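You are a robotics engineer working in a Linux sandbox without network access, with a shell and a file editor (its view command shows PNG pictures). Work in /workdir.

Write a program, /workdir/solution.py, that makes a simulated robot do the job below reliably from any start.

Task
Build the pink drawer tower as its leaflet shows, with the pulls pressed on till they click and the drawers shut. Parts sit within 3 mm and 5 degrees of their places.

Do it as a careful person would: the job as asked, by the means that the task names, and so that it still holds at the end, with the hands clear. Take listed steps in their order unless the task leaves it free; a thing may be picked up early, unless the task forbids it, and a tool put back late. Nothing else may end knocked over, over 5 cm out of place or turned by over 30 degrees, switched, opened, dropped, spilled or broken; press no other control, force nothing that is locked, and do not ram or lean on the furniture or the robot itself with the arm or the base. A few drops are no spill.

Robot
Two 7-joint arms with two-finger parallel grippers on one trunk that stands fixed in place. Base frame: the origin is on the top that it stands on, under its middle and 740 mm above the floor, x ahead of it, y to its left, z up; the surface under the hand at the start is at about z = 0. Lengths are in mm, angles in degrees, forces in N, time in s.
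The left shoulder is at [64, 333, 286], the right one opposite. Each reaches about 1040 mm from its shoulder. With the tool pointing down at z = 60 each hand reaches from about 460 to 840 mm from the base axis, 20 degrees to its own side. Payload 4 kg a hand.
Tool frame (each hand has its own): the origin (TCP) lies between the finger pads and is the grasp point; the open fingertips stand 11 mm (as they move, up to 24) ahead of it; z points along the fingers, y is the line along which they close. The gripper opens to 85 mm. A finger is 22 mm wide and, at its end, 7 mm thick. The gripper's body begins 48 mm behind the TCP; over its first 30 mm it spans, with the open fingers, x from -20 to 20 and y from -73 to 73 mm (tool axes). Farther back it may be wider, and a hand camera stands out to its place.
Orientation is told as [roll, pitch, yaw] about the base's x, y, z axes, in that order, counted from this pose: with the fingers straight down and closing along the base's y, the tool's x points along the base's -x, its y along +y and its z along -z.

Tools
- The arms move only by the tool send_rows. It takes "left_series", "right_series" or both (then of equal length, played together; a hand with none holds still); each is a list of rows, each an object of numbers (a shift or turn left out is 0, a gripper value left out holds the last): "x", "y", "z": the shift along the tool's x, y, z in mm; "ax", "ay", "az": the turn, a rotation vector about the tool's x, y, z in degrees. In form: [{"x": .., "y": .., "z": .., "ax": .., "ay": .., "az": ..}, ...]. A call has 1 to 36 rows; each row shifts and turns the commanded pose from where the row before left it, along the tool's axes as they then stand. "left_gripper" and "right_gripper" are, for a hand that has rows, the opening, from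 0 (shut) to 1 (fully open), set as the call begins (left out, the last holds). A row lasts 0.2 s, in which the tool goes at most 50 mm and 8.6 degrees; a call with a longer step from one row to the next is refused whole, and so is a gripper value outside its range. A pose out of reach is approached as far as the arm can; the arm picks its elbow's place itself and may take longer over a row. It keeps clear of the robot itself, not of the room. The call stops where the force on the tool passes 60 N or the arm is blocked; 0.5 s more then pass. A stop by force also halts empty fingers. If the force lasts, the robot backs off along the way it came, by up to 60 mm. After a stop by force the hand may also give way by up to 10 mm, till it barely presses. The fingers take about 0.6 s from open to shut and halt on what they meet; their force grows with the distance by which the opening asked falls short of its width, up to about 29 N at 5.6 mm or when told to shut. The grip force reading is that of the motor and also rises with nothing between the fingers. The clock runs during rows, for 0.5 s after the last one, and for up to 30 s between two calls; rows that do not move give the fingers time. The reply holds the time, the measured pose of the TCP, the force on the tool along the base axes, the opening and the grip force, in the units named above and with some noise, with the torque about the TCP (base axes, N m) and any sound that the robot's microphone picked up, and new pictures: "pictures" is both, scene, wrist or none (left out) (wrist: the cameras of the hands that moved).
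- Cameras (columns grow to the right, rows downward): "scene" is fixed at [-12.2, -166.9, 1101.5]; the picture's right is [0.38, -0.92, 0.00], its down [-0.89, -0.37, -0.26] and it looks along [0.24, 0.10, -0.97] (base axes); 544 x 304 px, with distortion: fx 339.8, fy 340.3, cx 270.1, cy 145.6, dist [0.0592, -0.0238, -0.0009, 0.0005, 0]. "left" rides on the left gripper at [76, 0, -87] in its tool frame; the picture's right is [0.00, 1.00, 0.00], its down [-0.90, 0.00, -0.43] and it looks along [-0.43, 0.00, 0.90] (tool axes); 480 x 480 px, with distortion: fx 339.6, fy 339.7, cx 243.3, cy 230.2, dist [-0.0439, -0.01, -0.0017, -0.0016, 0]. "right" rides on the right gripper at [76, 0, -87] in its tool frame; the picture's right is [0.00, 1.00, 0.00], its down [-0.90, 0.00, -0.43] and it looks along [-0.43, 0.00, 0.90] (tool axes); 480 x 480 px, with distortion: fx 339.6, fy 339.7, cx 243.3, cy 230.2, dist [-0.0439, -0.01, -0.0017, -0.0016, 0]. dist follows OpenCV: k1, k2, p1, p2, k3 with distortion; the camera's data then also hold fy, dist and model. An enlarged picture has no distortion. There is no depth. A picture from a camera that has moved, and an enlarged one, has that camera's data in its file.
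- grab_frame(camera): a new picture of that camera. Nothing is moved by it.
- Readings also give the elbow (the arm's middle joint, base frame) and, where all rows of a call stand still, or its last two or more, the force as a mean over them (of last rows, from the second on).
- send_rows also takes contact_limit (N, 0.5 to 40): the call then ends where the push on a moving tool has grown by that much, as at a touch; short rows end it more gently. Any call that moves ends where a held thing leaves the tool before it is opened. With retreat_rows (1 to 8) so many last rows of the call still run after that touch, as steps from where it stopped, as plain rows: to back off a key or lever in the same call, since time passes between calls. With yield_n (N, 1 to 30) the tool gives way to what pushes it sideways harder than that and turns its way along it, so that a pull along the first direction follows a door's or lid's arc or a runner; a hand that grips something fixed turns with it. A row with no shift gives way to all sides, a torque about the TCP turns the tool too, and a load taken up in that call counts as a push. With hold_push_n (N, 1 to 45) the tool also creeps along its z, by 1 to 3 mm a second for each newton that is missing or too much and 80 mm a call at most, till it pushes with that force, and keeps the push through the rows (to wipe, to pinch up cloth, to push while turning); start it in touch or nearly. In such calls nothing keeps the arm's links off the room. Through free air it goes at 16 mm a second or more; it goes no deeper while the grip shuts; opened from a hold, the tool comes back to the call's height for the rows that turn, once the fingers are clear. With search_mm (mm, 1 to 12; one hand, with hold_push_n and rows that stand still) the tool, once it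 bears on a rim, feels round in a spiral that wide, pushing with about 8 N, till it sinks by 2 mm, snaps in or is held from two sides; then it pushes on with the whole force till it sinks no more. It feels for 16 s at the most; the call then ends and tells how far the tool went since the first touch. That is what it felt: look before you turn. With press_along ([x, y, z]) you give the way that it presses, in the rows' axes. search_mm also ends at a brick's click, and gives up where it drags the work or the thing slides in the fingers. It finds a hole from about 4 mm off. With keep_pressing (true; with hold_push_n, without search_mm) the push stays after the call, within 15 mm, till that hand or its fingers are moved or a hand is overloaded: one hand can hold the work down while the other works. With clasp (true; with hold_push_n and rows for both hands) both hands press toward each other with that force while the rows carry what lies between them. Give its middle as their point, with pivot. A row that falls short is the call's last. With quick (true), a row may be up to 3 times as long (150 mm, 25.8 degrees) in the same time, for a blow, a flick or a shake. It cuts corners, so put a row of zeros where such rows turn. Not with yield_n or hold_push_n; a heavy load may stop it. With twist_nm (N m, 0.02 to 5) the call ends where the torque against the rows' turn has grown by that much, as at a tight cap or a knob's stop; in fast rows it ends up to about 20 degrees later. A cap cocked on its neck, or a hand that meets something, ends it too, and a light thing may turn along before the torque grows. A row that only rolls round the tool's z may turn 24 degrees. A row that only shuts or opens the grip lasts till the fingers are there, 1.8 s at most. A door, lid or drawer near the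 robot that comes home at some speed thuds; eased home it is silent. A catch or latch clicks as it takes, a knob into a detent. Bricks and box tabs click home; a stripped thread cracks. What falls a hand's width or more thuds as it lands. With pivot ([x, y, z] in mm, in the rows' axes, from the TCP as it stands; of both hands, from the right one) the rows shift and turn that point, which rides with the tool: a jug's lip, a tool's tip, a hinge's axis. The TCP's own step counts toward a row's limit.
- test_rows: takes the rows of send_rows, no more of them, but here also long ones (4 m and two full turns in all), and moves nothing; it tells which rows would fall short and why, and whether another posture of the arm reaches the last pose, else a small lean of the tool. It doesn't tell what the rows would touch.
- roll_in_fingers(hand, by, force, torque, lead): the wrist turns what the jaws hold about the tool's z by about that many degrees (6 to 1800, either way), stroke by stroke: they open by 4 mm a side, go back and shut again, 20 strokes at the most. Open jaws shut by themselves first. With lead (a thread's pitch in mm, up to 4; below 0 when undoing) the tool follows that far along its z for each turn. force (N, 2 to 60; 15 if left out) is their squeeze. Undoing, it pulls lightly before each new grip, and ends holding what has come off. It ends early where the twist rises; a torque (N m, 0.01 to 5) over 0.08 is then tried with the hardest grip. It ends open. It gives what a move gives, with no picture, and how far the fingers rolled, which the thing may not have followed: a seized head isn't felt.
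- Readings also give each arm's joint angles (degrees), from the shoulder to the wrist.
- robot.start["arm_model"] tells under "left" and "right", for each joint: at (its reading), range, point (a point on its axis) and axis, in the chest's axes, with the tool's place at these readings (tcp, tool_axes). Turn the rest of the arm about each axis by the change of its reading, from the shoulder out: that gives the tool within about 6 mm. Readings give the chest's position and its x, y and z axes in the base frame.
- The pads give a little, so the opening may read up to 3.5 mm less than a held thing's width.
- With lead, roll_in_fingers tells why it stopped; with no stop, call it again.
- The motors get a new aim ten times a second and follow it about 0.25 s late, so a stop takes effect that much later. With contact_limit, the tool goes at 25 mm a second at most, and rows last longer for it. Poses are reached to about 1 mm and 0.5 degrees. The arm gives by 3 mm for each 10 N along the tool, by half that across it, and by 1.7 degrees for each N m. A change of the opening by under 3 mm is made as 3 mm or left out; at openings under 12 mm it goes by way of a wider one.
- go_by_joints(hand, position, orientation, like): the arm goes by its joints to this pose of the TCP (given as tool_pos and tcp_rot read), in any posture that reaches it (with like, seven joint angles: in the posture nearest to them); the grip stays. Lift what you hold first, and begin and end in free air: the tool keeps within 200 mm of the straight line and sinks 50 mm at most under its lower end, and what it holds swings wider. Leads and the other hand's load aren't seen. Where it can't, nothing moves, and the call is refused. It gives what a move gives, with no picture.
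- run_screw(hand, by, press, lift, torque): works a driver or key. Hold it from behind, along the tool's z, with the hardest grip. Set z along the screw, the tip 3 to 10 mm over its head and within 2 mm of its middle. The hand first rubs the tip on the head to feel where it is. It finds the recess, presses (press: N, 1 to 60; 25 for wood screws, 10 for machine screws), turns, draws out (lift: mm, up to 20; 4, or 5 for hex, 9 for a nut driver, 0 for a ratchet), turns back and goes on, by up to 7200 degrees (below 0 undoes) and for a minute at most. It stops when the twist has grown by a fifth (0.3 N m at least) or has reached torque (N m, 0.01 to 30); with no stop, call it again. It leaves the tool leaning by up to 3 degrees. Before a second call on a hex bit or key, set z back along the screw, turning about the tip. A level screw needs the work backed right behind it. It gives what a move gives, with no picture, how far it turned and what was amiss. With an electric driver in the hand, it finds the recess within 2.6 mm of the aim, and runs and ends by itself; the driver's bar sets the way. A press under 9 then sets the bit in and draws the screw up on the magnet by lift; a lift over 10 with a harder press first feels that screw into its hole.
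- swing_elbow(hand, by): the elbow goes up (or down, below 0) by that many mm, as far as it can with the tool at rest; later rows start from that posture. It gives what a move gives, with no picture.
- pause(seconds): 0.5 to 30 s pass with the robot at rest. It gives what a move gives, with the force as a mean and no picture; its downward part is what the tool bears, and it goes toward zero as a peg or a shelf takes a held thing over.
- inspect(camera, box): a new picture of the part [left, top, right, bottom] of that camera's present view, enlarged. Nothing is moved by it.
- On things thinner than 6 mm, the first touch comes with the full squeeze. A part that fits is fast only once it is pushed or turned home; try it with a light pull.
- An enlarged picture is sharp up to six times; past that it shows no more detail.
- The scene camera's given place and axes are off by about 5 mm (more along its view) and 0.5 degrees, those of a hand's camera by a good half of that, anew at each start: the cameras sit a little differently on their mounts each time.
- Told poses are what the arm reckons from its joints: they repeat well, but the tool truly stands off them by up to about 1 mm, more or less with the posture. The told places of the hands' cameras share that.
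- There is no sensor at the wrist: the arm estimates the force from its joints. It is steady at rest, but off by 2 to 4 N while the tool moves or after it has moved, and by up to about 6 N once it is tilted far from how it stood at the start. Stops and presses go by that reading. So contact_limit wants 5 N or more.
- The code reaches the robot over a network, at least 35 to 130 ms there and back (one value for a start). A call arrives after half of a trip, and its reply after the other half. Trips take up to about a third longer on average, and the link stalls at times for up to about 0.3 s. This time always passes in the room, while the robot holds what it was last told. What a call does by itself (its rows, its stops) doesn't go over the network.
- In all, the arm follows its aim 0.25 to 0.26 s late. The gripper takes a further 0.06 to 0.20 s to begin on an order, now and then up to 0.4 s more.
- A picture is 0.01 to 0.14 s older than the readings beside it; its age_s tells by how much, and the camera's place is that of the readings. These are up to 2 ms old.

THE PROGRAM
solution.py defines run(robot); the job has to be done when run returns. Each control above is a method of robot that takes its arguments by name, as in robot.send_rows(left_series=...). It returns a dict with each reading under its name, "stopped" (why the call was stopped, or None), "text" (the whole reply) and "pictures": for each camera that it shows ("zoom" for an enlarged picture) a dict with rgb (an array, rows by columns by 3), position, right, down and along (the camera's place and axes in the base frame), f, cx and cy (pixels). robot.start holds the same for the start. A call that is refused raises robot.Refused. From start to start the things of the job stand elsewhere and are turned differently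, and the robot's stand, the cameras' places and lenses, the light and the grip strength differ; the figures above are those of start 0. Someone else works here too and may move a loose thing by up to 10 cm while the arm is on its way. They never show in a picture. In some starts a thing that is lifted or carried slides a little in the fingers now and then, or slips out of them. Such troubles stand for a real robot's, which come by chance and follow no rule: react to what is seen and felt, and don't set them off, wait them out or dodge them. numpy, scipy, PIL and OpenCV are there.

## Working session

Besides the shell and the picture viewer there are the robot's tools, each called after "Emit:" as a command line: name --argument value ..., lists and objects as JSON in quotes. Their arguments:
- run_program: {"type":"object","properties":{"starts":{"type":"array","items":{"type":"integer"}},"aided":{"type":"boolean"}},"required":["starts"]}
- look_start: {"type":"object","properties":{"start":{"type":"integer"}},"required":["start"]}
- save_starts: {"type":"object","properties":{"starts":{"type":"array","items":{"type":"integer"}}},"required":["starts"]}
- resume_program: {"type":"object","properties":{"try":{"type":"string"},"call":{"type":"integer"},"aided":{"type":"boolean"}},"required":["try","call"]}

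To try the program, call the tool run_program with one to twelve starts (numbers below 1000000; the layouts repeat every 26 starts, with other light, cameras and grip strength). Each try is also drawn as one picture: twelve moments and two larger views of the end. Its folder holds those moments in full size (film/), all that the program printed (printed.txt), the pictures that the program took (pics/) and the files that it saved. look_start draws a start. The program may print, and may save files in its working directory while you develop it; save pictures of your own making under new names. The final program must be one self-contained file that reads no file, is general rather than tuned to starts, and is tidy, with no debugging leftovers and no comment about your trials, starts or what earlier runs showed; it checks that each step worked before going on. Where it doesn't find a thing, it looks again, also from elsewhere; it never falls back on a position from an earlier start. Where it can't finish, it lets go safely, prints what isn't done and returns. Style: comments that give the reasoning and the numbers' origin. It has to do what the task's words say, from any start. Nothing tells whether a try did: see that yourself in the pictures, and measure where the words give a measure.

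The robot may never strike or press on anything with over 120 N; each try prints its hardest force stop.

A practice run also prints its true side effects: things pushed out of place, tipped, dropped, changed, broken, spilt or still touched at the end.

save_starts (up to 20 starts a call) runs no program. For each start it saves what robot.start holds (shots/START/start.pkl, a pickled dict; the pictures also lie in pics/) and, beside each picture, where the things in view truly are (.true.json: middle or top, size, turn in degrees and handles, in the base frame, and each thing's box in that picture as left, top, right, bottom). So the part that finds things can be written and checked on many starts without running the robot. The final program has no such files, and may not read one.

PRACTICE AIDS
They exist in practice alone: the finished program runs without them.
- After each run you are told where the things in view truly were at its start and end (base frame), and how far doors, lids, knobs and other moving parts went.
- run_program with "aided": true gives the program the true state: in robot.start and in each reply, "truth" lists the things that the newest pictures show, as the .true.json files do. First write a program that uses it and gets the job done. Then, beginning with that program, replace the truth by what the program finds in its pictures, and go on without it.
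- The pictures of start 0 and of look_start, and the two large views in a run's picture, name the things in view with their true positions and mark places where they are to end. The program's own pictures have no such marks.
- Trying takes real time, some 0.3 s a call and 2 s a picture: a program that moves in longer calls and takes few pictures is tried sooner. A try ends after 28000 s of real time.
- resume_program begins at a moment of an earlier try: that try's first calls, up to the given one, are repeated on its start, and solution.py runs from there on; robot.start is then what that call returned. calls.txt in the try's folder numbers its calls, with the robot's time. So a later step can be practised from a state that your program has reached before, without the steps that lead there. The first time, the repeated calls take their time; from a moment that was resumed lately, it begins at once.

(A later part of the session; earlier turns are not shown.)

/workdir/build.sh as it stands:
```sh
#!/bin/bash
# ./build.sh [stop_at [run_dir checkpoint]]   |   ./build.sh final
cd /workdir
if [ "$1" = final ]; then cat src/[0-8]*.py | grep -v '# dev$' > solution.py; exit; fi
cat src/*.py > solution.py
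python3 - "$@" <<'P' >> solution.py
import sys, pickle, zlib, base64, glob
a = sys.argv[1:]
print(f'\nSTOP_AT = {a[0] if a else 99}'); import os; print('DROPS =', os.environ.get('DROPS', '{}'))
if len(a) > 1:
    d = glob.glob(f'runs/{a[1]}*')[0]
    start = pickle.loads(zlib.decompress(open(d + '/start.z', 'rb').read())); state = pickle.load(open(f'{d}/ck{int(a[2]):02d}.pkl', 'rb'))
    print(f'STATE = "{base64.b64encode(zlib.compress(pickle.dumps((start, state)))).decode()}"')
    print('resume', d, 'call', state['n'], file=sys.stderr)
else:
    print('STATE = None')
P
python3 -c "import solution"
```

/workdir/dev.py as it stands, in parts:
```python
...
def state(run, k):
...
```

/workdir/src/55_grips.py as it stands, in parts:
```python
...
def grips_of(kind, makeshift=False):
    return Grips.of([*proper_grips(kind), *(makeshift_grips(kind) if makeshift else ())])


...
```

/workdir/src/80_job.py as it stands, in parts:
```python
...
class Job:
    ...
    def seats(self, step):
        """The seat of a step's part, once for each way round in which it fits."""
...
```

```bash
cd /workdir && cat src/70_hands.py src/80_job.py src/90_dev.py
```

```text
# ------------------------------------------------------------------ taking and putting

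TOUCH = 8.0  # N; the force reading wanders by up to 4 N while the arm moves

# Where else to try when a part lands beside its guides, whose chamfers take up about a millimetre.
PECKS = [(0, 0), (1.4, 0), (-1.4, 0), (0, 1.4), (0, -1.4), (1.7, 1.7), (-1.7, -1.7), (1.7, -1.7), (-1.7, 1.7)]


class Hands:
    """All that is done by touching."""

    def __init__(self, watch):
        self.watch, self.pilot, self.world, self.rig = watch, watch.pilot, watch.world, watch.world.rig

    def take(self, plan):
        arm, part, planned = plan.arm, plan.part, plan.part.pose
        self.watch.examine(part, arm, planned @ plan.grip)
        change = six_of(inv(planned) @ part.pose)
        if norm(change[:3]) > 6 or norm(change[3:]) > 10:
            raise Setback(f'the {part.kind} lies otherwise than planned for')
        tool = part.pose @ plan.grip
        near = drawn_back(tool)
        above = self.pilot.above(arm, near, 0)
        self.pilot.go(arm, above, tool)
        arm.send([arm.aim] * 2, opening_for(plan.width))
        arm.settle(above, 0.6, 0.5)
        play = arm.aim @ inv(above)
        if arm.send([play @ near, play @ tool], contact_limit=TOUCH) and arm.pose[2, 3] > tool[2, 3] + 2:
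            raise Setback(f'the fingers met something over the {part.kind}')
        if part.top - part.bottom < 6:  # so flat a thing is only caught with the fingertips on the table
            arm.slide(-5 * Z, 2, contact_limit=TOUCH - 2)
        else:
            arm.settle(tool, 0.7, 0.6)
        arm.fingers(0)
        # The opening reads up to 3.5 mm too little, and a pull that is taken askew may turn to a narrower side.
        least = 8 if part.kind == 'pull' else max(plan.width - 4, 0.4 * plan.width)
        if not least < arm.opening < plan.width + 2.5:
            arm.fingers(opening_for(plan.width))
            raise Setback(f'the fingers missed the {part.kind}')
        # The fingers have centred the part between them.
        off = apply(inv(arm.pose), tool[:3, 3])
        arm.held, arm.width, arm.grasp = part, plan.width, shift(y=-off[1]) @ inv(arm.pose) @ part.pose
        if arm.slide(16 * Z, 4) or arm.line(self.pilot.above(arm, arm.aim, 10)):
            raise Setback(f'the {part.kind} does not come free')

    def release(self, arm):
        arm.let_go()
        arm.fingers(opening_for(arm.width))
        near = drawn_back(arm.aim)
        arm.send([near, self.pilot.above(arm, near, 0)])

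    def lower(self, arm, goal, hover, under=6.0):
        """Lowers the held part from `hover` mm over a pose till it touches."""
        arm.settle(shift(z=hover) @ goal @ inv(arm.grasp))
        arm.slide(-(hover + under) * Z, 3, contact_limit=TOUCH)
        log('    lowered', np.round(six_of(inv(goal) @ arm.pose @ arm.grasp), 2))  # dev

    def lay(self, arm, seat):
        """Lays the held part down on the table."""
        tool = seat.goal @ inv(arm.grasp)
        self.pilot.go(arm, self.pilot.above(arm, tool, 20), tool)
        self.watch.in_hand(arm)
        arm.line(shift(z=10) @ seat.goal @ inv(arm.grasp), 12, contact_limit=TOUCH)
        self.lower(arm, seat.goal, 10, 10)
        self.release(arm)

    def put(self, arm, seat, pecks):
        """Sets the held part into its seat in the tower."""
        kind, hover = arm.held.kind, seat.entry + 3
        self.watch.sight(arm, seat)
        # A drawer has to clear the stop behind it, and a pull the drawer's rim.
        out = shift(y=-dict(drawer=6.0, pull=2.5).get(kind, 0.0))
        goal, tool = seat.goal @ out if kind == 'drawer' else seat.goal, seat.goal @ out @ inv(arm.grasp)
        self.pilot.go(arm, self.pilot.above(arm, shift(z=hover) @ tool, 12), tool)
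        if arm.line(shift(z=hover) @ tool, 6, contact_limit=TOUCH):
            raise Setback(f'something is in the way of the {kind}')
        self.rig.heard = ''
        for x, y in pecks:
            arm.line(shift(z=hover) @ goal @ shift(x, y) @ inv(arm.grasp))
            self.lower(arm, goal @ shift(x, y), hover)
            # A part that lands on something with one corner turns in the pads at less force than the arm can feel.
            self.watch.in_hand(arm, 2.5)
            miss = six_of(inv(goal) @ arm.pose @ arm.grasp)
            if miss[2] < -3.5 or norm(miss[3:]) > 6:
                raise Setback(f'the {kind} has turned in the fingers or found nothing to rest on')
            if miss[2] < (6 if kind == 'pull' else 2.5) and norm(miss[3:]) < 3:  # a pull's stem is then in its hole
                break
            arm.slide((hover - miss[2]) * Z)
        else:
            raise Setback(f'the {kind} does not go in')
        if kind == 'drawer':
            arm.slide(0.7 * Z)
            arm.slide(seat.goal[:3, 3] - goal[:3, 3] + 0.5 * goal[:3, 1], 2, contact_limit=TOUCH)
        self.release(arm)

    def fingertip(self, tips, way):
        """Takes a hand with shut fingers to the best of the poses `tips`, from which it is to push by `way`."""
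        tools = np.array(tips) @ shift(z=-tip_ahead(0))
        terrain = self.world.terrain(tools[0, :3, 3], 360, 1.0)
        fit = terrain.headroom(tools, finger_points(0), 1) > 1
        fit &= np.minimum(*(terrain.headroom(shift(*at) @ tools, WRIST_POINTS, 8) for at in (0 * way, way))) > 6
        choices = [(cost + norm(rotvec(inv(arm.aim) @ tool)) / 400 + (arm in self.pilot.parked), arm, tool)
                   for arm in self.rig.arms for cost, tool in zip(reach_cost(self.world, arm, tools)[fit], tools[fit]) if cost < np.inf]
        if not choices:
            raise Setback('no finger can get there')
        return min(choices, key=lambda choice: choice[0])[1:]

    def press(self, pull, seat):
        """Presses a pull home with the flat ends of the shut fingers. In a pinch it would tip the drawer forward,
        for its lug stands out over the edge; under a flat end it can't tip without rising."""
        spot = seat.goal @ shift(0, -8, pull.shape.bounds[1, 2] + 10)
        arm, tool = self.fingertip([spot @ tool_at(yaw, 0) for yaw in (90, -90)], -10 * Z)
        self.pilot.go(arm, self.pilot.above(arm, tool), tool)
        arm.fingers(0)
        arm.line(tool, 12)
        arm.settle(tool)
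        arm.slide(-13 * Z, 3, contact_limit=TOUCH)
        while 'snap' not in self.rig.heard and arm.reading('force')[2] < 30 and arm.aim[2, 3] > tool[2, 3] - 25:
            if arm.slide(-2 * Z):
                break
        log('    pressed', np.round((arm.pose - tool)[:3, 3], 1), self.rig.heard)  # dev
        arm.line(self.pilot.above(arm, tool))

    def push_in(self, pull, by):
        """Pushes a drawer in by its pull's nose, with the edge of the shut fingers' end."""
        nose = pull.pose @ shift(0, pull.shape.bounds[0, 1] - 6, 5)
        tips = [nose @ shift(y=-7.5 * abs(np.sin(np.radians(yaw)))) @ tool_at(90 + yaw, -lean) @ shift(11) @ turn(Z, side)
                for lean in (12, 22, 35, 50) for yaw in (0, -35, 35) for side in (0, 180)]
        way = (6 + by) * nose[:3, 1]
        arm, tool = self.fingertip(tips, way)
        self.pilot.go(arm, self.pilot.above(arm, tool), tool)
        arm.fingers(0)
        if not arm.line(tool, 12, contact_limit=TOUCH):
            arm.settle(tool)
            arm.slide(way, 2, contact_limit=TOUCH)
            arm.line(tool, 6)
        arm.line(self.pilot.above(arm, tool))


# ------------------------------------------------------------------ the job

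# The leaflet's steps after the base.
STEPS = ['wall', 'wall', 'drawer', 'pull', 'divider', 'shelf'] * 2 + ['wall', 'wall', 'drawer', 'pull', 'divider', 'top', 'cup']


class Job:
    TRIES = 14

    def __init__(self, robot):
        self.rig = Rig(robot)
        self.world = World(self.rig)
        self.pilot = Pilot(self.world)
        self.scout = Scout(self.pilot)
        self.watch = Watch(self.scout)
        self.hands = Hands(self.watch)
        self.tried = [[] for _ in STEPS]  # the plans for each step, one entry for each go

    def seats(self, step):
        """The seat of a step's part, once for each way round in which it fits."""
        tower, kind = self.world.tower, STEPS[step]
        floor = 9 + 42 * (step // 6)  # the base is 9 mm thick, a wall 34 mm high and a shelf 8 mm thick
        host = [p for p in tower if p.kind == 'drawer'][-1] if kind in ('pull', 'divider') else tower[0]
        place, entry, turns = dict(
            wall=(shift(PEG_X * (2 * (step % 2) - 1), 0, floor), 7, (0, 180)),
            drawer=(shift(0, -1, floor), 34, [0]),
            pull=(shift(0, -60, 14), 8.5, [0]),
            divider=(shift(0, 0, 4), 26, (0, 180)),
            shelf=(shift(0, 0, floor + 34), 15, [0]),
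            top=(shift(0, 0, floor + 34), 15, [0]),
            cup=(shift(0, 22, floor - 3), 11, range(0, 360, 60)))[kind]
        return [Seat(place @ turn(Z, yaw), host, entry, step) for yaw in turns]

    @staticmethod
    def stops(spot, rests):
        return [Seat(flat(*spot, 0, yaw) @ rest) for rest in rests for yaw in range(0, 360, 60)]

    def ways(self, part, seats, shunned):
        """Plans for a part, or None, by ever more roundabout ways: straight to its seat, by way of a stop,
        with a poor grip and a stop at which it is set upright, or just into the open as it lies."""
        world, kind = self.world, part.kind
        yield plan_move(world, part, grips_of(kind), seats, (), shunned)
        spots = list(itertools.islice(world.free_spots(part), 3))
        for spot in spots[:2]:
            yield plan_move(world, part, grips_of(kind), seats, self.stops(spot, STOPS[kind]), shunned)
        for spot in spots:
            rests = STOPS[kind] + [lying(kind, np.eye(4))] * (kind == 'pull')  # stood on its stem, a pull falls forward
            yield plan_move(world, part, grips_of(kind, makeshift=True), seats, self.stops(spot, rests), shunned)
        grips = Grips.of(rough_grips(part)) if kind == 'pull' else grips_of(kind, makeshift=True)
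        for spot in spots:
            yield plan_move(world, part, grips, self.stops(spot, [as_it_lies(part)]), (), shunned)

    def choose(self, kind, seats, shunned):
        """A plan for one of the loose parts of a kind. One that has fallen on the tower or against it has to go first,
        and those before the tower's front go next, to make room there."""
        base = self.world.tower[0]
        parts = sorted((p for p in self.world.loose if p.kind == kind), key=lambda p: norm(p.middle - apply(base.pose, [0, -70, 0])))
        close = [p for p in parts if np.all(abs(apply(inv(base.pose) @ p.pose, p.shape.hull)[:, :2]) < (56, 80), axis=1).any()]
        for group in (close, parts):
            best, ways = None, [self.ways(part, seats, shunned) for part in group]
            for effort in range(9):
                for plan in filter(None, (next(way, None) for way in ways)):
                    best = plan if best is None or plan.cost < best.cost else best
                    if best.cost < 2:
                        return best
                if best and (best.cost < 5 or effort):
                    return best
        raise Setback(f'no {kind} can be brought to its place')

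    def recover(self):
        """Gets the hands into free air, finds again what is lost and looks the tower over."""
        world = self.world
        for arm in self.rig.arms:
            arm.aim = arm.pose
            if world.terrain(arm.aim[:3, 3], 360, 2.0).headroom(arm.aim, arm.points, 6)[0] < arm.air:
                arm.line(self.pilot.above(arm, arm.aim, 10), 8)
        near = [arm for arm in self.rig.arms if norm((arm.aim - world.tower[0].pose)[:2, 3]) < 130]
        if world.tower[0].lost:
            self.watch.refind_tower()
        for part in world.parts:
            if part.lost:
                self.watch.refind(part)
        if near:
            self.watch.audit(near[0])

    def persist(self, action, *arguments):
        """Does something over again till it works."""
        for tries in range(self.TRIES):
            try:
                if tries:
                    self.recover()
                return action(*arguments)
            except Setback as setback:
                log('SETBACK', setback)  # dev
                reason = setback
        raise reason

    def lay_aside(self, arm):
        """Lays the held part down in a way in which it rests, or else as it is turned now."""
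        world, part, grip = self.world, arm.held, inv(arm.grasp)
        part.pose = arm.pose @ arm.grasp
        spots = list(itertools.islice(world.free_spots(part), 4))
        for rests in (STOPS[part.kind], [as_it_lies(part)]):
            stops = [stop for spot in spots for stop in self.stops(spot, rests)]
            tools = np.array([stop.goal @ grip for stop in stops]).reshape(-1, 4, 4)
            costs = reach_cost(world, arm, tools) + (lean_of(tools) / 35) ** 2
            for k in np.argsort(costs)[:12]:
                terrain = world.terrain(tools[k, :3, 3], 330, 1.0)
                if costs[k] < 5 and terrain.headroom(tools[k], WRIST_POINTS, 8) > 6 and terrain.headroom(tools[k], finger_points(arm.width), 4) > -4:
                    self.hands.lay(arm, stops[k])
                    part.lost = not self.watch.study(part)
                    return
        raise Setback(f'there is no room to lay the {part.kind} down')

    def open_steps(self):
        return sorted(set(range(len(STEPS))) - {part.seat.step for part in self.world.tower[1:]})

    def install(self):
        """Builds in the part of the first step that is open. A part that is still in the hand gets up to three goes at its seat."""
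        hands, step = self.hands, self.open_steps()[0]
        tried, seats = self.tried[step], self.seats(step)
        plan = tried[-1] if tried else None
        if plan and plan.seat.host and plan.arm.held is plan.part and sum(p is plan for p in tried) < 3:
            tried.append(plan)
        else:
            plan = None
            for arm in self.rig.arms:
                if arm.held:
                    self.lay_aside(arm)
        while not (plan and plan.seat.host):
            if len(tried) > 2 * self.TRIES or any(p.lost for p in self.world.parts):
                raise Setback(f'the {STEPS[step]} does not stay as it is laid down')
            plan = self.choose(STEPS[step], seats, tried)
            log('PLAN', plan.part.kind, np.round(plan.part.middle), plan.arm.name, 'width', plan.width, 'cost', round(plan.cost, 2), 'leans',  # dev
                round(lean_of(plan.part.pose @ plan.grip)), round(lean_of(plan.seat.goal @ plan.grip)), '' if plan.seat.host else f'STOP at {np.round(six_of(plan.seat.goal))}')  # dev
            tried.append(plan)
            hands.take(plan)
            mishap(self, plan)  # dev
            if plan.seat.host is None:
                hands.lay(plan.arm, plan.seat)
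                plan.part.lost = not self.watch.study(plan.part)
        hands.put(plan.arm, plan.seat, PECKS[:4 * sum(p is plan for p in tried) - 3])
        if plan.part.kind == 'pull' and 'snap' not in self.rig.heard:
            hands.press(plan.part, plan.seat)
        self.watch.check(plan.arm, plan.part, plan.seat)
        self.world.tower[1:] = sorted(self.world.tower[1:] + [plan.part], key=lambda part: part.seat.step)
        if plan.part.kind == 'divider':  # the last look at this storey from above
            self.watch.audit(plan.arm)

    def shut(self, level, look):
        """Sees to it that a drawer is in as far as it goes."""
        drawer, pull = ([p for p in self.world.tower if p.kind == kind][level] for kind in ('drawer', 'pull'))
        for _ in range(4):
            if look:
                self.watch.face(drawer)
            out = -1 - apply(inv(self.world.tower[0].pose), drawer.pose[:3, 3])[1]
            log('    drawer', level, 'is out by', round(out, 2))  # dev
            if out < (2.3 if look else 1.5):  # from the front the measure is a millimetre less sure than from above
                return
            self.hands.push_in(pull, out + 0.7)
            look = True
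        raise Setback('a drawer does not shut')

    def build(self):
        world = self.world
        if not world.tower:  # dev
            self.scout.survey()
            world.tower = [p for p in world.parts if p.kind == 'base']
            for part in world.parts:
                if part.kind in ('base', 'pull'):
                    self.watch.study(part)
        while self.open_steps():
            checkpoint(self)  # dev
            step = self.open_steps()[0]
            if STEPS[step] in ('shelf', 'top'):
                self.persist(self.shut, step // 6, False)
            self.persist(self.install)
        checkpoint(self)  # dev
        for level in range(3):
            self.persist(self.shut, level, True)


import time, pickle, traceback
_T0, _LOG, _N = time.time(), [], [0, 0, 0.0]
np.set_printoptions(suppress=True, linewidth=200)

def log(*a):
    if not _LOG: _LOG.append(open('log.txt', 'w'))
    print(f'[{time.time() - _T0:4.0f} {_N[2]:5.0f}]', *a, file=_LOG[0], flush=True)

def log_call(rig, name, arguments):
    _N[0] += 1; r = rig.reply; _N[2] = r.get('t', 0)
    hand = arguments.get('hand') or ('left' if 'left_series' in arguments else 'right')
    opts = {k: (round(v, 2) if isinstance(v, float) else v) for k, v in arguments.items() if not k.endswith('series') and k not in ('hand', 'like', 'position', 'orientation')}
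    extra = {k: v for k, v in r.items() if k not in ('text', 'pictures', 'stopped', 't') and not k.startswith(('left', 'right', 'chest', 'hardest', 'stops so'))}
    log('   .', name[:5], hand[0], len(arguments.get(hand + '_series', [])), opts or '', r[hand + '_tool_pos'], r[hand + '_tcp_rot'], 'F', r[hand + '_force'], 'w', r[hand + '_gripper_width'],
        'q', np.round(r[hand + '_joint angles']).astype(int).tolist(), extra or '', ('STOP ' + r['stopped']) if r['stopped'] else '')
    known = ('t:', 'left_', 'right_', 'chest ')
    for line in r['text'].splitlines():
        if line.strip() and not any(k in line for k in ('joints allow', 'so far', 'row 1')) and not line.startswith(known) and line != r['stopped']: log('   TEXT', line[:300])

def log_world(world):
    for p in world.parts: log('  part', p.kind, np.round(p.pose[:3, 3], 1), round(yaw_of(p.pose), 1), round(tilt_of(p.pose), 1), round(float(getattr(p, 'match', 0)), 2))
    h = world.terrain((400, 0), 700, 2.0).heights
    v = np.interp(h, [0, 12, 50, 100, 300, 2000], [0, 50, 110, 160, 225, 255]).astype(np.uint8)
    cv2.imwrite('terrain.png', cv2.applyColorMap(np.ascontiguousarray(v.T[::-1, ::-1]), cv2.COLORMAP_TURBO)[140:590])

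def log_fit(name, *fits):
    _N[1] += 1
    ims = {}
    for fit in fits:
        for o, targets, w in fit.pairs:
            p = o.picture
            im = ims.setdefault(id(p), cv2.resize(p.rgb[:, :, ::-1], None, fx=1.5, fy=1.5, interpolation=cv2.INTER_CUBIC))
            trust = w / o.firmness
            for uv, t in zip(o.uv, trust):
                cv2.circle(im, tuple(np.round(((uv + .5) * 1.5 - .5) * 8).astype(int)), 7, (0, 255, 0) if t > 0.3 else (255, 80, 0), -1, cv2.LINE_AA, 3)
    for k, im in enumerate(ims.values()): cv2.imwrite(f'f{_N[1]:03d}_{name}{k}.jpg', im, [cv2.IMWRITE_JPEG_QUALITY, 88])
    members, prior, pictures, spread, others, axes, spans = fits[0].args
    kinds = {id(s): k for k, s in SHAPES.items()}
    pics = [(p.told, p.f, p.mount, p.blinds, p.arm.name) for p in pictures]
    pickle.dump((_N[1], name, [(kinds[id(s)], T) for s, T in members], prior, pics, spread, list(others), axes, spans, fits[0].pose), open('fits.pkl', 'ab'))
    log(f'  fit f{_N[1]:03d} {name}', *[f'match {f.match:.2f} seen {f.seen:.0f} doubt {np.round(f.doubt, 2)}' for f in fits])

class Counted:
    """Counts the robot's calls, as calls.txt does."""
    def __init__(self, robot, start, n): self._r, self.start, self.n, self.Refused = robot, start, n, robot.Refused
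    def __getattr__(self, name):
        def f(**k):
            self.n += 1
            return getattr(self._r, name)(**k)
        return f

def checkpoint(job):
    w, rig = job.world, job.rig
    state = dict(parts=[(p.kind, p.pose) for p in w.parts], seats=[p.seat and (p.seat.place, w.parts.index(p.seat.host), p.seat.entry, p.seat.step) for p in w.parts], tower=[w.parts.index(p) for p in w.tower], heights=w.relief.heights,
                 arms=[(a.mount, a.aim, a in job.pilot.parked) for a in rig.arms], n=rig.robot.n)
    pickle.dump(state, open(f'ck{len(w.tower):02d}.pkl', 'wb'))
    log(f'=== checkpoint {len(w.tower)} at call {rig.robot.n}')
    if len(w.tower) >= STOP_AT: raise SystemExit

def restore_seats(job, state):
    w = job.world
    if 'seats' in state:
        for p, s in zip(w.parts, state['seats']): p.seat = s and Seat(s[0], w.parts[s[1]], *s[2:])
    else:
        tower = w.tower
        for step, p in enumerate(tower[1:]):
            w.tower = tower[:step + 1]
            p.seat = min(job.seats(step), key=lambda s: norm(s.miss(p.pose)[3:]))
        w.tower = tower

def mishap(job, plan):
    """Drops parts on purpose: DROPS maps a step to how far along the way to its seat."""
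    step = job.open_steps()[0]
    if step in DROPS and plan.seat.host:
        share, arm = DROPS.pop(step), plan.arm
        goal = job.pilot.above(arm, plan.seat.goal @ plan.grip, 60)
        path = job.pilot.route(arm, goal, job.world.terrain())
        job.pilot.make_way(arm, path); job.pilot.parked.discard(arm)
        k = max(1, int(len(path) * share))
        job.pilot.follow(arm, path[:k])
        part, arm.held = arm.held, None
        log('    NOTE drop', part.kind, np.round(six_of(arm.pose @ arm.grasp)))
        arm.send(path[k:k + 4] or [arm.aim] * 3, opening_for(arm.width))
        part.pose, part.lost = arm.pose @ arm.grasp, True
        raise Setback('dropped on purpose')

def run(robot):
    if STATE:
        import base64, zlib
        start, state = pickle.loads(zlib.decompress(base64.b64decode(STATE)))
        start = {**start, **{k: v for k, v in robot.start.items() if k != 'pictures'}}
        job = Job(Counted(robot, start, state['n'])); w = job.world
        w.parts = [Part(*p) for p in state['parts']]; w.tower = [w.parts[k] for k in state['tower']]; w.relief.heights = state['heights']
        restore_seats(job, state)
        for a, (mount, aim, parked) in zip(job.rig.arms, state['arms']):
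            a.mount, a.aim, a.told_camera = mount, aim, start['told'][a.name]
            if parked: job.pilot.parked.add(a)
    else:
        start = robot.start
        job = Job(Counted(robot, start, 0))
    small = {**start, 'pictures': {k: {**v, 'rgb': 0 * np.asarray(v['rgb'])} for k, v in start['pictures'].items()}, 'told': {a.name: a.told_camera for a in job.rig.arms}}
    import zlib
    open('start.z', 'wb').write(zlib.compress(pickle.dumps(small)))
    try:
        job.build()
    except SystemExit:
        pass
    except Exception:
        log(traceback.format_exc()); print(traceback.format_exc()[-500:])
```

```bash
cd /workdir && cat t21.py dev.py sm lg ed.py && ls runs | tail -20
```

```text
from dev import *
import sys, time
S.log = lambda *a: None
for run, ck in (('022_start53', 10), ('022_start54', 16), ('022_start50', 16)):
    job = state(run, ck); w = job.world
    for p in w.loose:
        if p.kind != 'pull': continue
        out = []
        t = time.time()
        for plan in job.ways(p, job.seats(ck - 1), []):
            out.append(plan and (plan.arm.name, plan.width, round(plan.cost, 1), round(S.lean_of(p.pose @ plan.grip)), 'seat' if plan.seat.host else np.round(plan.seat.goal[2, :3], 1).tolist())); out.append(round(time.time() - t, 1))
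        print(run, S.six_of(p.pose), out)
import json, glob, cv2, numpy as np, os
import solution as S
def load(path, mount=np.eye(4)):
    d = json.load(open(path[:-4] + '.json')); d['rgb'] = cv2.imread(path)[:, :, ::-1].copy()
    return S.Picture(d, mount)
def overlay(pic, members, pose, others=(), k=2, img=None):
    im = cv2.resize(pic.rgb[:, :, ::-1], None, fx=k, fy=k, interpolation=cv2.INTER_CUBIC) if img is None else img
    o = S.Outline(members, pose, pic, others)
    if len(o.uv):
        off, tr, _ = S.pull_of_edges(o, 1.0)
        for uv, t in zip(o.uv, tr):
            cv2.circle(im, tuple(np.round(((uv + .5) * k - .5)*8).astype(int)), 8, (0, 255, 0) if t > 0.35 else (255, 80, 0), -1, cv2.LINE_AA, 3)
    return im
def one(kind): return [(S.SHAPES[kind], np.eye(4))]
def state(run, k):
    import pickle, zlib
    d = glob.glob(f'runs/{run}*')[0]; st = pickle.load(open(f'{d}/ck{k:02d}.pkl', 'rb'))
    class R: pass
    r = R(); r.start = pickle.loads(zlib.decompress(open(d + '/start.z', 'rb').read())); r.Refused = KeyError
    job = S.Job(r); w = job.world
    w.parts = [S.Part(*p) for p in st['parts']]; w.tower = [w.parts[i] for i in st['tower']]; w.relief.heights = st['heights']
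    for a, (m, aim, _) in zip(job.rig.arms, st['arms']): a.mount, a.aim, a.told_camera = m, aim, r.start['told'][a.name]
    S.restore_seats(job, st)
    return job
def shot(job, run, name, side=1, opening=20):
    arm = job.rig.arms[side]; p = load(glob.glob(f'runs/{run}*/pics/{name}*.png')[0], arm.mount)
    p.blinds = [(p.told @ S.inv(arm.told_camera), S.finger_boxes(opening))]; return p
np.set_printoptions(suppress=True, linewidth=200, precision=2)
class Rec: pass
def fits(run, names=None):
    """The Fit inputs that a run logged."""
    import pickle
    d = glob.glob(f'runs/{run}*')[0]
    metas = [(f[:-5] + '.png', json.load(open(f))) for f in sorted(glob.glob(d + '/pics/*.json')) if 'true' not in f]
    key = np.array([m['position'] + m['along'] + [m['f']] for _, m in metas])
    out, fh = [], open(d + '/fits.pkl', 'rb')
    while True:
        try: n, name, members, prior, pics, spread, others, axes, spans, pose = pickle.load(fh)
        except EOFError: break
        if names and not name.startswith(names): continue
        r = Rec(); r.n, r.name, r.kinds, r.prior, r.spread, r.others, r.axes, r.spans, r.pose, r.run = n, name, members, prior, spread, others, axes, spans, pose, run
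        r.pics = []
        for told, f, mount, blinds, arm in pics:
            k = np.argmin(abs(key - np.r_[told[:3, 3], told[:3, 2], f[0]]) @ [1, 1, 1, 100, 100, 100, 1])
            r.pics.append((metas[k][0], mount, blinds)); r.arm = arm
        out.append(r)
    return out
def pictures(r):
    out = []
    for f, mount, blinds in r.pics:
        p = load(f, mount); p.blinds = []
        for pose, boxes in blinds:
            if len(boxes) == 13 and hasattr(S, 'finger_blinds'): boxes = S.finger_blinds(2 * boxes[6, 0, 1])
            p.blinds.append((pose, boxes))
        out.append(p)
    return out
def members(r): return [(S.SHAPES[k], T) for k, T in r.kinds]
def draw(fit, k=1.5):
    ims = []
    for o, targets, w in fit.pairs:
        im = cv2.resize(o.picture.rgb[:, :, ::-1], None, fx=k, fy=k, interpolation=cv2.INTER_CUBIC)
        for uv, t in zip(o.uv, w / o.firmness):
            cv2.circle(im, tuple(np.round(((uv + .5) * k - .5) * 8).astype(int)), 7, (0, 255, 0) if t > 0.3 else (255, 80, 0), -1, cv2.LINE_AA, 3)
        ims.append(im)
    return ims
#!/bin/bash
# sm run [from [to]] : one line per step
f=$(ls -d /workdir/runs/$1* | head -1)/log.txt
python3 - "$f" "${2:-0}" "${3:-99}" <<'P'
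import sys, re
k = 0; out = ['']; a, b = int(sys.argv[2]), int(sys.argv[3])
def nums(s): return [float(x) for x in re.findall(r'-?\d+\.?\d*', s.replace('np.float64', ''))]
for line in open(sys.argv[1]):
    t = line[line.find(']') + 1:].strip()
    if t.startswith('=== checkpoint'):
        k = int(t.split()[2]); out.append(f'{k}:' if a <= k <= b else ''); continue
    if not a <= k <= b: continue
    w = t.split()
    if t.startswith('PLAN'): s = f"{w[1]} {'L' if 'left' in w else 'R'} w{w[w.index('width')+1]} c{w[w.index('cost')+1]}" + (' STOP' if 'STOP' in w else '')
    elif t.startswith('fit f'): s = f"{w[2].split('_')[0][:2]}{w[4][1:]}" + (f'({w[1]})' if float(w[4]) < 0.4 else '')
    elif t.startswith('lowered'): s = 'v%.0f' % nums(t)[2]
    elif t.startswith('slid'): v = nums(t); s = ('SLID' + str([round(x) for x in v[:6]])).replace(' ', '') if max(map(abs, v[:6])) > 2.5 else ''
    elif t.startswith('tower moved'): v = nums(t); s = ('TM' + str([round(v[i], 1) for i in (0, 1, 2, 5)])).replace(' ', '') if max(map(abs, v)) > 1.5 else ''
    elif t.startswith('CHECK'): v = nums(t); s = ('CK' + str([round(x, 1) for x in v])).replace(' ', '') if max(map(abs, v)) > 1.8 else 'ok'
    elif t.startswith('SETBACK'): s = '<' + t[8:60] + '>'
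    elif t.startswith('TEXT'): s = '"' + t[5:70] + '"'
    elif t.startswith(('pressed', 'refound', 'drawer 0', 'drawer 1', 'drawer 2', 'found', 'NOTE')): s = re.sub(r' +', ' ', t)[:100]
    elif t.startswith('.') and 'STOP' in t and 'changed by as much' not in t: s = '!' + t[t.find('STOP') + 5:][:70] + '!'
    elif not line.startswith('[') and 'Error' in line: s = line.strip()
    else: s = ''
    if s: out[-1] += ' ' + s
for o in out:
    if o: print(o[:int(__import__('os').environ.get('W', 420))])
P
#!/bin/bash
# lg run [from_checkpoint [to_checkpoint]] : log without calls ; lg -c ... with calls
c=0; if [ "$1" = -c ]; then c=1; shift; fi
f=$(ls -d /workdir/runs/$1* | head -1)/log.txt
awk -v a="${2:-0}" -v b="${3:-99}" -v c=$c '/=== checkpoint/{for(i=1;i<=NF;i++) if($i=="checkpoint") k=$(i+1)} (k+0>=a && k+0<=b) { if (c || $0 !~ /    \. /  || $0 ~ /STOP/) print }' $f | sed -e 's/  */ /g' -e 's/np.float64//g' | cut -c1-${W:-200}
def sub(f, a, b):
    import glob
    f = glob.glob(f'/workdir/src/{f}*')[0]
    s = open(f).read(); assert s.count(a) == 1, (f, a, s.count(a)); open(f, 'w').write(s.replace(a, b))
def cut(f, a, b, new):
    """Replaces from the start of a up to the start of b."""
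    import glob
    f = glob.glob(f'/workdir/src/{f}*')[0]
    s = open(f).read(); assert s.count(a) == 1, (f, a, s.count(a)); i = s.index(a); j = s.index(b, i + 1) if b else len(s)
    open(f, 'w').write(s[:i] + new + s[j:])
011_start18
011_start8
012_start21
013_start18
014_start18
015_start21
016_start21
017_start21
018_start21
019_start21
020_start27
020_start34
021_start28
021_start36
021_start41
021_start44
022_start48
022_start50
022_start53
022_start54
```

```bash
cd /workdir && ./build.sh && cat > t24.py <<'E'
from dev import *
import sys, time, cProfile, pstats
S.log = lambda *a: None
job = state('022_start53', 10); w = job.world
for k in S.KIT: print(k, len(S.grips_of(k).poses), len(S.grips_of(k, True).poses))
p = [p for p in w.loose if p.kind == 'pull'][0]
ways = job.ways(p, job.seats(9), [])
t=time.time(); print(next(ways), time.time()-t)
pr = cProfile.Profile(); pr.enable(); plan = next(ways); pr.disable()
print(plan and plan.cost)
pstats.Stats(pr).sort_stats('cumtime').print_stats(18)
E
python3 t24.py 2>&1 | cut -c1-170
```

```text
base 1564 1564
wall 1888 3936
drawer 10044 10044
pull 28820 28820
divider 3732 5860
shelf 12240 12240
top 7764 7764
cup 4992 7256
None 0.485217809677124
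None
         8613 function calls in 0.590 seconds

   Ordered by: cumulative time
   List reduced from 144 to 18 due to restriction <18>

   ncalls  tottime  percall  cumtime  percall filename:lineno(function)
        1    0.000    0.000    0.590    0.590 {built-in method builtins.next}
        1    0.000    0.000    0.590    0.590 /workdir/solution.py:2340(ways)
        1    0.002    0.002    0.577    0.577 /workdir/solution.py:1593(plan_move)
        1    0.003    0.003    0.574    0.574 /workdir/solution.py:1555(grip_costs)
        1    0.020    0.020    0.571    0.571 /workdir/solution.py:1524(room_costs)
       81    0.344    0.004    0.540    0.007 /workdir/solution.py:1345(headroom)
        7    0.094    0.013    0.094    0.013 {dilate}
      243    0.066    0.000    0.088    0.000 /workdir/solution.py:1351(<genexpr>)
      166    0.000    0.000    0.021    0.000 {method 'clip' of 'numpy.ndarray' objects}
        4    0.005    0.001    0.013    0.003 /workdir/solution.py:1392(free_spots)
      513    0.009    0.000    0.009    0.000 {method 'reduce' of 'numpy.ufunc' objects}
       82    0.000    0.000    0.009    0.000 {method 'min' of 'numpy.ndarray' objects}
        4    0.002    0.001    0.008    0.002 /workdir/solution.py:1333(__init__)
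        2    0.000    0.000    0.008    0.004 /workdir/solution.py:1407(terrain)
```

```bash
cd /workdir && ./build.sh 13 022_start53 10
```

```text
resume runs/022_start53 call 361
```

Emit:
resume_program --try "022_start53" --call 361

```text
start 53: the program ran to its end; ended at 1051 s after 138 calls; force stops 0; side effects: none; picture: runs/023_start53/film.png
truly, at the start (base frame, mm): tower base middle [220.0, -59.0, 9.0], turned 142.0 degrees; side wall middle [206.0, 65.0, 33.0], turned -101.0 degrees; side wall middle [214.0, 104.0, 33.0], turned -101.0 degrees; tower drawer middle [267.0, -190.0, 15.0], turned -89.0 degrees; drawer divider middle [395.0, -318.0, 17.0], turned -88.0 degrees; tower shelf middle [443.0, 85.0, 9.0], turned -101.0 degrees; side wall middle [221.0, 144.0, 33.0], turned -101.0 degrees; side wall middle [229.0, 183.0, 33.0], turned -101.0 degrees; tower drawer middle [235.0, -295.0, 15.0], turned 100.0 degrees; drawer divider middle [439.0, -316.0, 17.0], turned -88.0 degrees; tower shelf middle [480.0, 279.0, 9.0], turned -93.0 degrees; side wall middle [237.0, 222.0, 33.0], turned -101.0 degrees; side wall middle [244.0, 261.0, 33.0], turned -101.0 degrees; tower drawer middle [467.0, -203.0, 15.0], turned -81.0 degrees; drawer divider middle [483.0, -315.0, 17.0], turned -88.0 degrees; tower top middle [406.0, -50.0, 8.0], turned -99.0 degrees
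truly, at the end (base frame, mm): tower base middle [218.0, -61.0, 9.0], turned 142.0 degrees; side wall middle [253.0, -89.0, 34.0], turned -38.0 degrees; side wall middle [182.0, -34.0, 34.0], turned -38.0 degrees; tower shelf middle [217.0, -62.0, 52.0], turned 142.0 degrees; side wall middle [253.0, -90.0, 76.0], turned -38.0 degrees; side wall middle [182.0, -34.0, 76.0], turned -38.0 degrees; tower drawer middle [235.0, -295.0, 15.0], turned 100.0 degrees; drawer divider middle [218.0, -62.0, 68.0], turned -38.0 degrees; tower shelf middle [217.0, -62.0, 94.0], turned 142.0 degrees; side wall middle [237.0, 222.0, 33.0], turned -101.0 degrees; side wall middle [244.0, 261.0, 33.0], turned -101.0 degrees; tower drawer middle [222.0, -57.0, 66.0], turned 142.0 degrees; drawer divider middle [482.0, -315.0, 17.0], turned -88.0 degrees; tower top middle [406.0, -50.0, 8.0], turned -99.0 degrees; brush cup middle [213.0, -422.0, 24.0], turned 84.0 degrees; drawer pull middle [309.0, -39.0, 11.0], turned -174.0 degrees
```

```bash
cd /workdir && W=900 ./sm 023_start53; W=220 ./lg 023_start53 10 10 | head -70
```

```text
10: pull R w21.0 c4.35 STOP se.52 ha.55 v-1 se.34(f003) an.64 NOTE any 15 84 [0.01 0.53 0.85 7.45] pull L w26.0 c1.84 se.41 ha.23(f006) SLID[-1,-1,-4,0,0,0] to.69 TM[1.6,0.2,2.2,0.0] ho.63 v-0 ha.46 pressed [ 0.5 0.4 -22.2] to.60 TM[0.2,2.4,-0.1,0.4] ho.58 ch.19(f012) CK[-2.2,-1.0,-0.7,0.0,-0.2,-0.2] to.62 TM[-2.2,0.2,-1.5,-0.2] ho.63 ch.27(f015) ok to.63 ho.68 ch.39(f018) ok
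11: divider R w3.0 c0.06 se.70 ha.67 to.66 ho.58 v0 ha.76 to.64 ho.61 ch.77 ok to.62 ch.69 ok to.47 ch.64 ok
12: drawer 1 is out by -0.26 shelf L w26.5 c0.33 se.59 ha.57 to.58 v0 ha.57 ch.64 ok
13:
[ 346 0] === checkpoint 10 at call 361
[ 399 0] PLAN pull [ 395. -424. 8.] right width 21.0 cost 4.35 leans 17 23 STOP at [460. 84. 8. 0. 0. 180.]
[ 399 0] lookout [-8. 98. 70.] 1.68
[ 415 794] fit f001 see_pull match 0.52 seen 115 doubt [0.14 0.12 0.52 0.2 0.2 0.84]
[ 415 794] merits [31, -3, 2, -2, 2, -3, 7, -1] moved [-0.1 0.2 -0.3 0.7 0.5 1.5]
[ 428 814] fit f002 hand_pull match 0.55 seen 52 doubt [0.77 0.37 1.03 0.96 2.23 0.93]
[ 428 814] slid [-0.01 0.04 0.23 -0.15 -0.64 0.11]
[ 433 822] . send_ r 7 {'contact_limit': 8.0} [450.7, 89.6, 33.9] [0.0, 23.5, 179.8] F [0.3, -0.6, -0.1] w 21.2 q [58, 48, 1, 96, 40, 30, -92] {'stopped in row 7 (right hand)': "the force on the tool changed by as much a
[ 433 822] lowered [ 0.19 -0.64 -0.77 -0.07 0.28 0.05]
[ 448 836] fit f003 see_pull match 0.34 seen 191 doubt [0.27 0.22 0.74 2.24 2.15 1.22]
[ 448 836] merits [14, -3, 7, -6, 12, -6, 15, -4] moved [ 3.7 -9.5 -3.7 3.7 -3.9 -89.6]
[ 450 836] fit f004 any_pull match 0.64 seen 214 doubt [0.17 0.11 0.41 0.92 1.51 0.68]
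[ 450 836] NOTE any 15 84 [0.01 0.53 0.85 7.45]
[ 451 836] PLAN pull [460. 90. 7.] left width 26.0 cost 1.84 leans 15 15 
[ 451 836] lookout [-37. -97. 70.] 1.95
[ 461 858] fit f005 see_pull match 0.41 seen 63 doubt [0.27 0.17 0.58 0.2 0.2 1.02]
[ 461 858] merits [10, 0, 7, -2, 0, -3, 4, -1] moved [ 1.8 -2.6 1.5 0. -1.9 -3.2]
[ 467 870] lookout [-46. -58. 34.] 0.6
[ 473 876] fit f006 hand_pull match 0.23 seen 71 doubt [1.17 0.4 1.61 0.96 2.02 0.93]
[ 473 876] slid [-1.17 -0.65 -3.87 0.01 0.38 0.03]
[ 475 876] fit f007 tower match 0.69 seen 305 doubt [0.1 0.19 0.27 0.23 0.24 0.16]
[ 475 876] tower moved [ 1.59 0.22 2.23 -0.11 0.03 0.04]
[ 477 876] fit f008 host match 0.63 seen 659 doubt [0.1 0.07 0.15 0.1 0.1 0.14]
[ 477 876] drawer at [-0.4 -0.94 50.79 0.02 -0.01 -0.03]
[ 494 891] . send_ l 6 {'contact_limit': 8.0} [260.9, -6.2, 93.2] [0.2, 15.2, -127.9] F [2.8, 3.4, 1.1] w 26.0 q [78, 33, 12, 108, 10, 46, -126] {'stopped in row 4 (left hand)': "the force on the tool changed by as much 
[ 494 891] lowered [-0.89 0.71 -0.47 -0.05 0.16 0.1 ]
[ 496 891] fit f009 hand_pull match 0.46 seen 54 doubt [1.36 0.39 2.09 0.98 2.1 0.94]
[ 496 891] slid [-0.85 -1.08 0.63 0.05 -1.24 0.13]
[ 511 909] pressed [ 0.5 0.4 -22.2] 
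[ 516 910] lookout [-43. -55. 25.] 0.6
[ 519 913] fit f010 tower match 0.60 seen 433 doubt [0.09 0.2 0.29 0.22 0.23 0.14]
[ 519 913] tower moved [ 0.19 2.37 -0.07 -0.02 0. 0.39]
[ 519 913] fit f011 host match 0.58 seen 451 doubt [0.12 0.14 0.18 0.1 0.1 0.17]
[ 519 913] drawer at [-0.75 -0.77 50.61 -0. -0.02 0.07]
[ 521 913] fit f012 check_pull match 0.19 seen 85 doubt [0.4 0.38 1.58 1.99 1.98 1.63]
[ 521 913] CHECK pull [-2.19 -0.98 -0.67 0.03 -0.16 -0.19]
[ 530 930] fit f013 tower match 0.62 seen 468 doubt [0.09 0.24 0.33 0.22 0.23 0.13]
[ 530 930] tower moved [-2.21 0.24 -1.49 -0.05 -0.05 -0.2 ]
[ 531 930] fit f014 host match 0.63 seen 522 doubt [0.11 0.13 0.18 0.1 0.1 0.16]
[ 531 930] drawer at [-0.82 -0.15 50.26 -0.03 -0.02 -0.08]
[ 533 930] fit f015 check_pull match 0.27 seen 57 doubt [0.44 0.39 1.88 1.99 1.99 2.27]
[ 533 930] CHECK pull [-0.2 0.81 -0.07 -0.05 -0.02 -0.33]
[ 540 941] fit f016 tower match 0.63 seen 434 doubt [0.09 0.23 0.34 0.22 0.24 0.14]
[ 540 941] tower moved [-0.31 -0.33 0.27 0.04 -0.01 -0.03]
[ 541 941] fit f017 host match 0.68 seen 524 doubt [0.1 0.14 0.17 0.1 0.1 0.16]
[ 541 941] drawer at [-0.74 -0.24 50.1 0.02 -0.01 0.01]
[ 542 941] fit f018 check_pull match 0.39 seen 57 doubt [0.41 0.4 1.9 1.99 1.99 2.22]
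[ 542 941] CHECK pull [-1.55 1.21 -0.08 -0.08 -0.11 -0.29]
```

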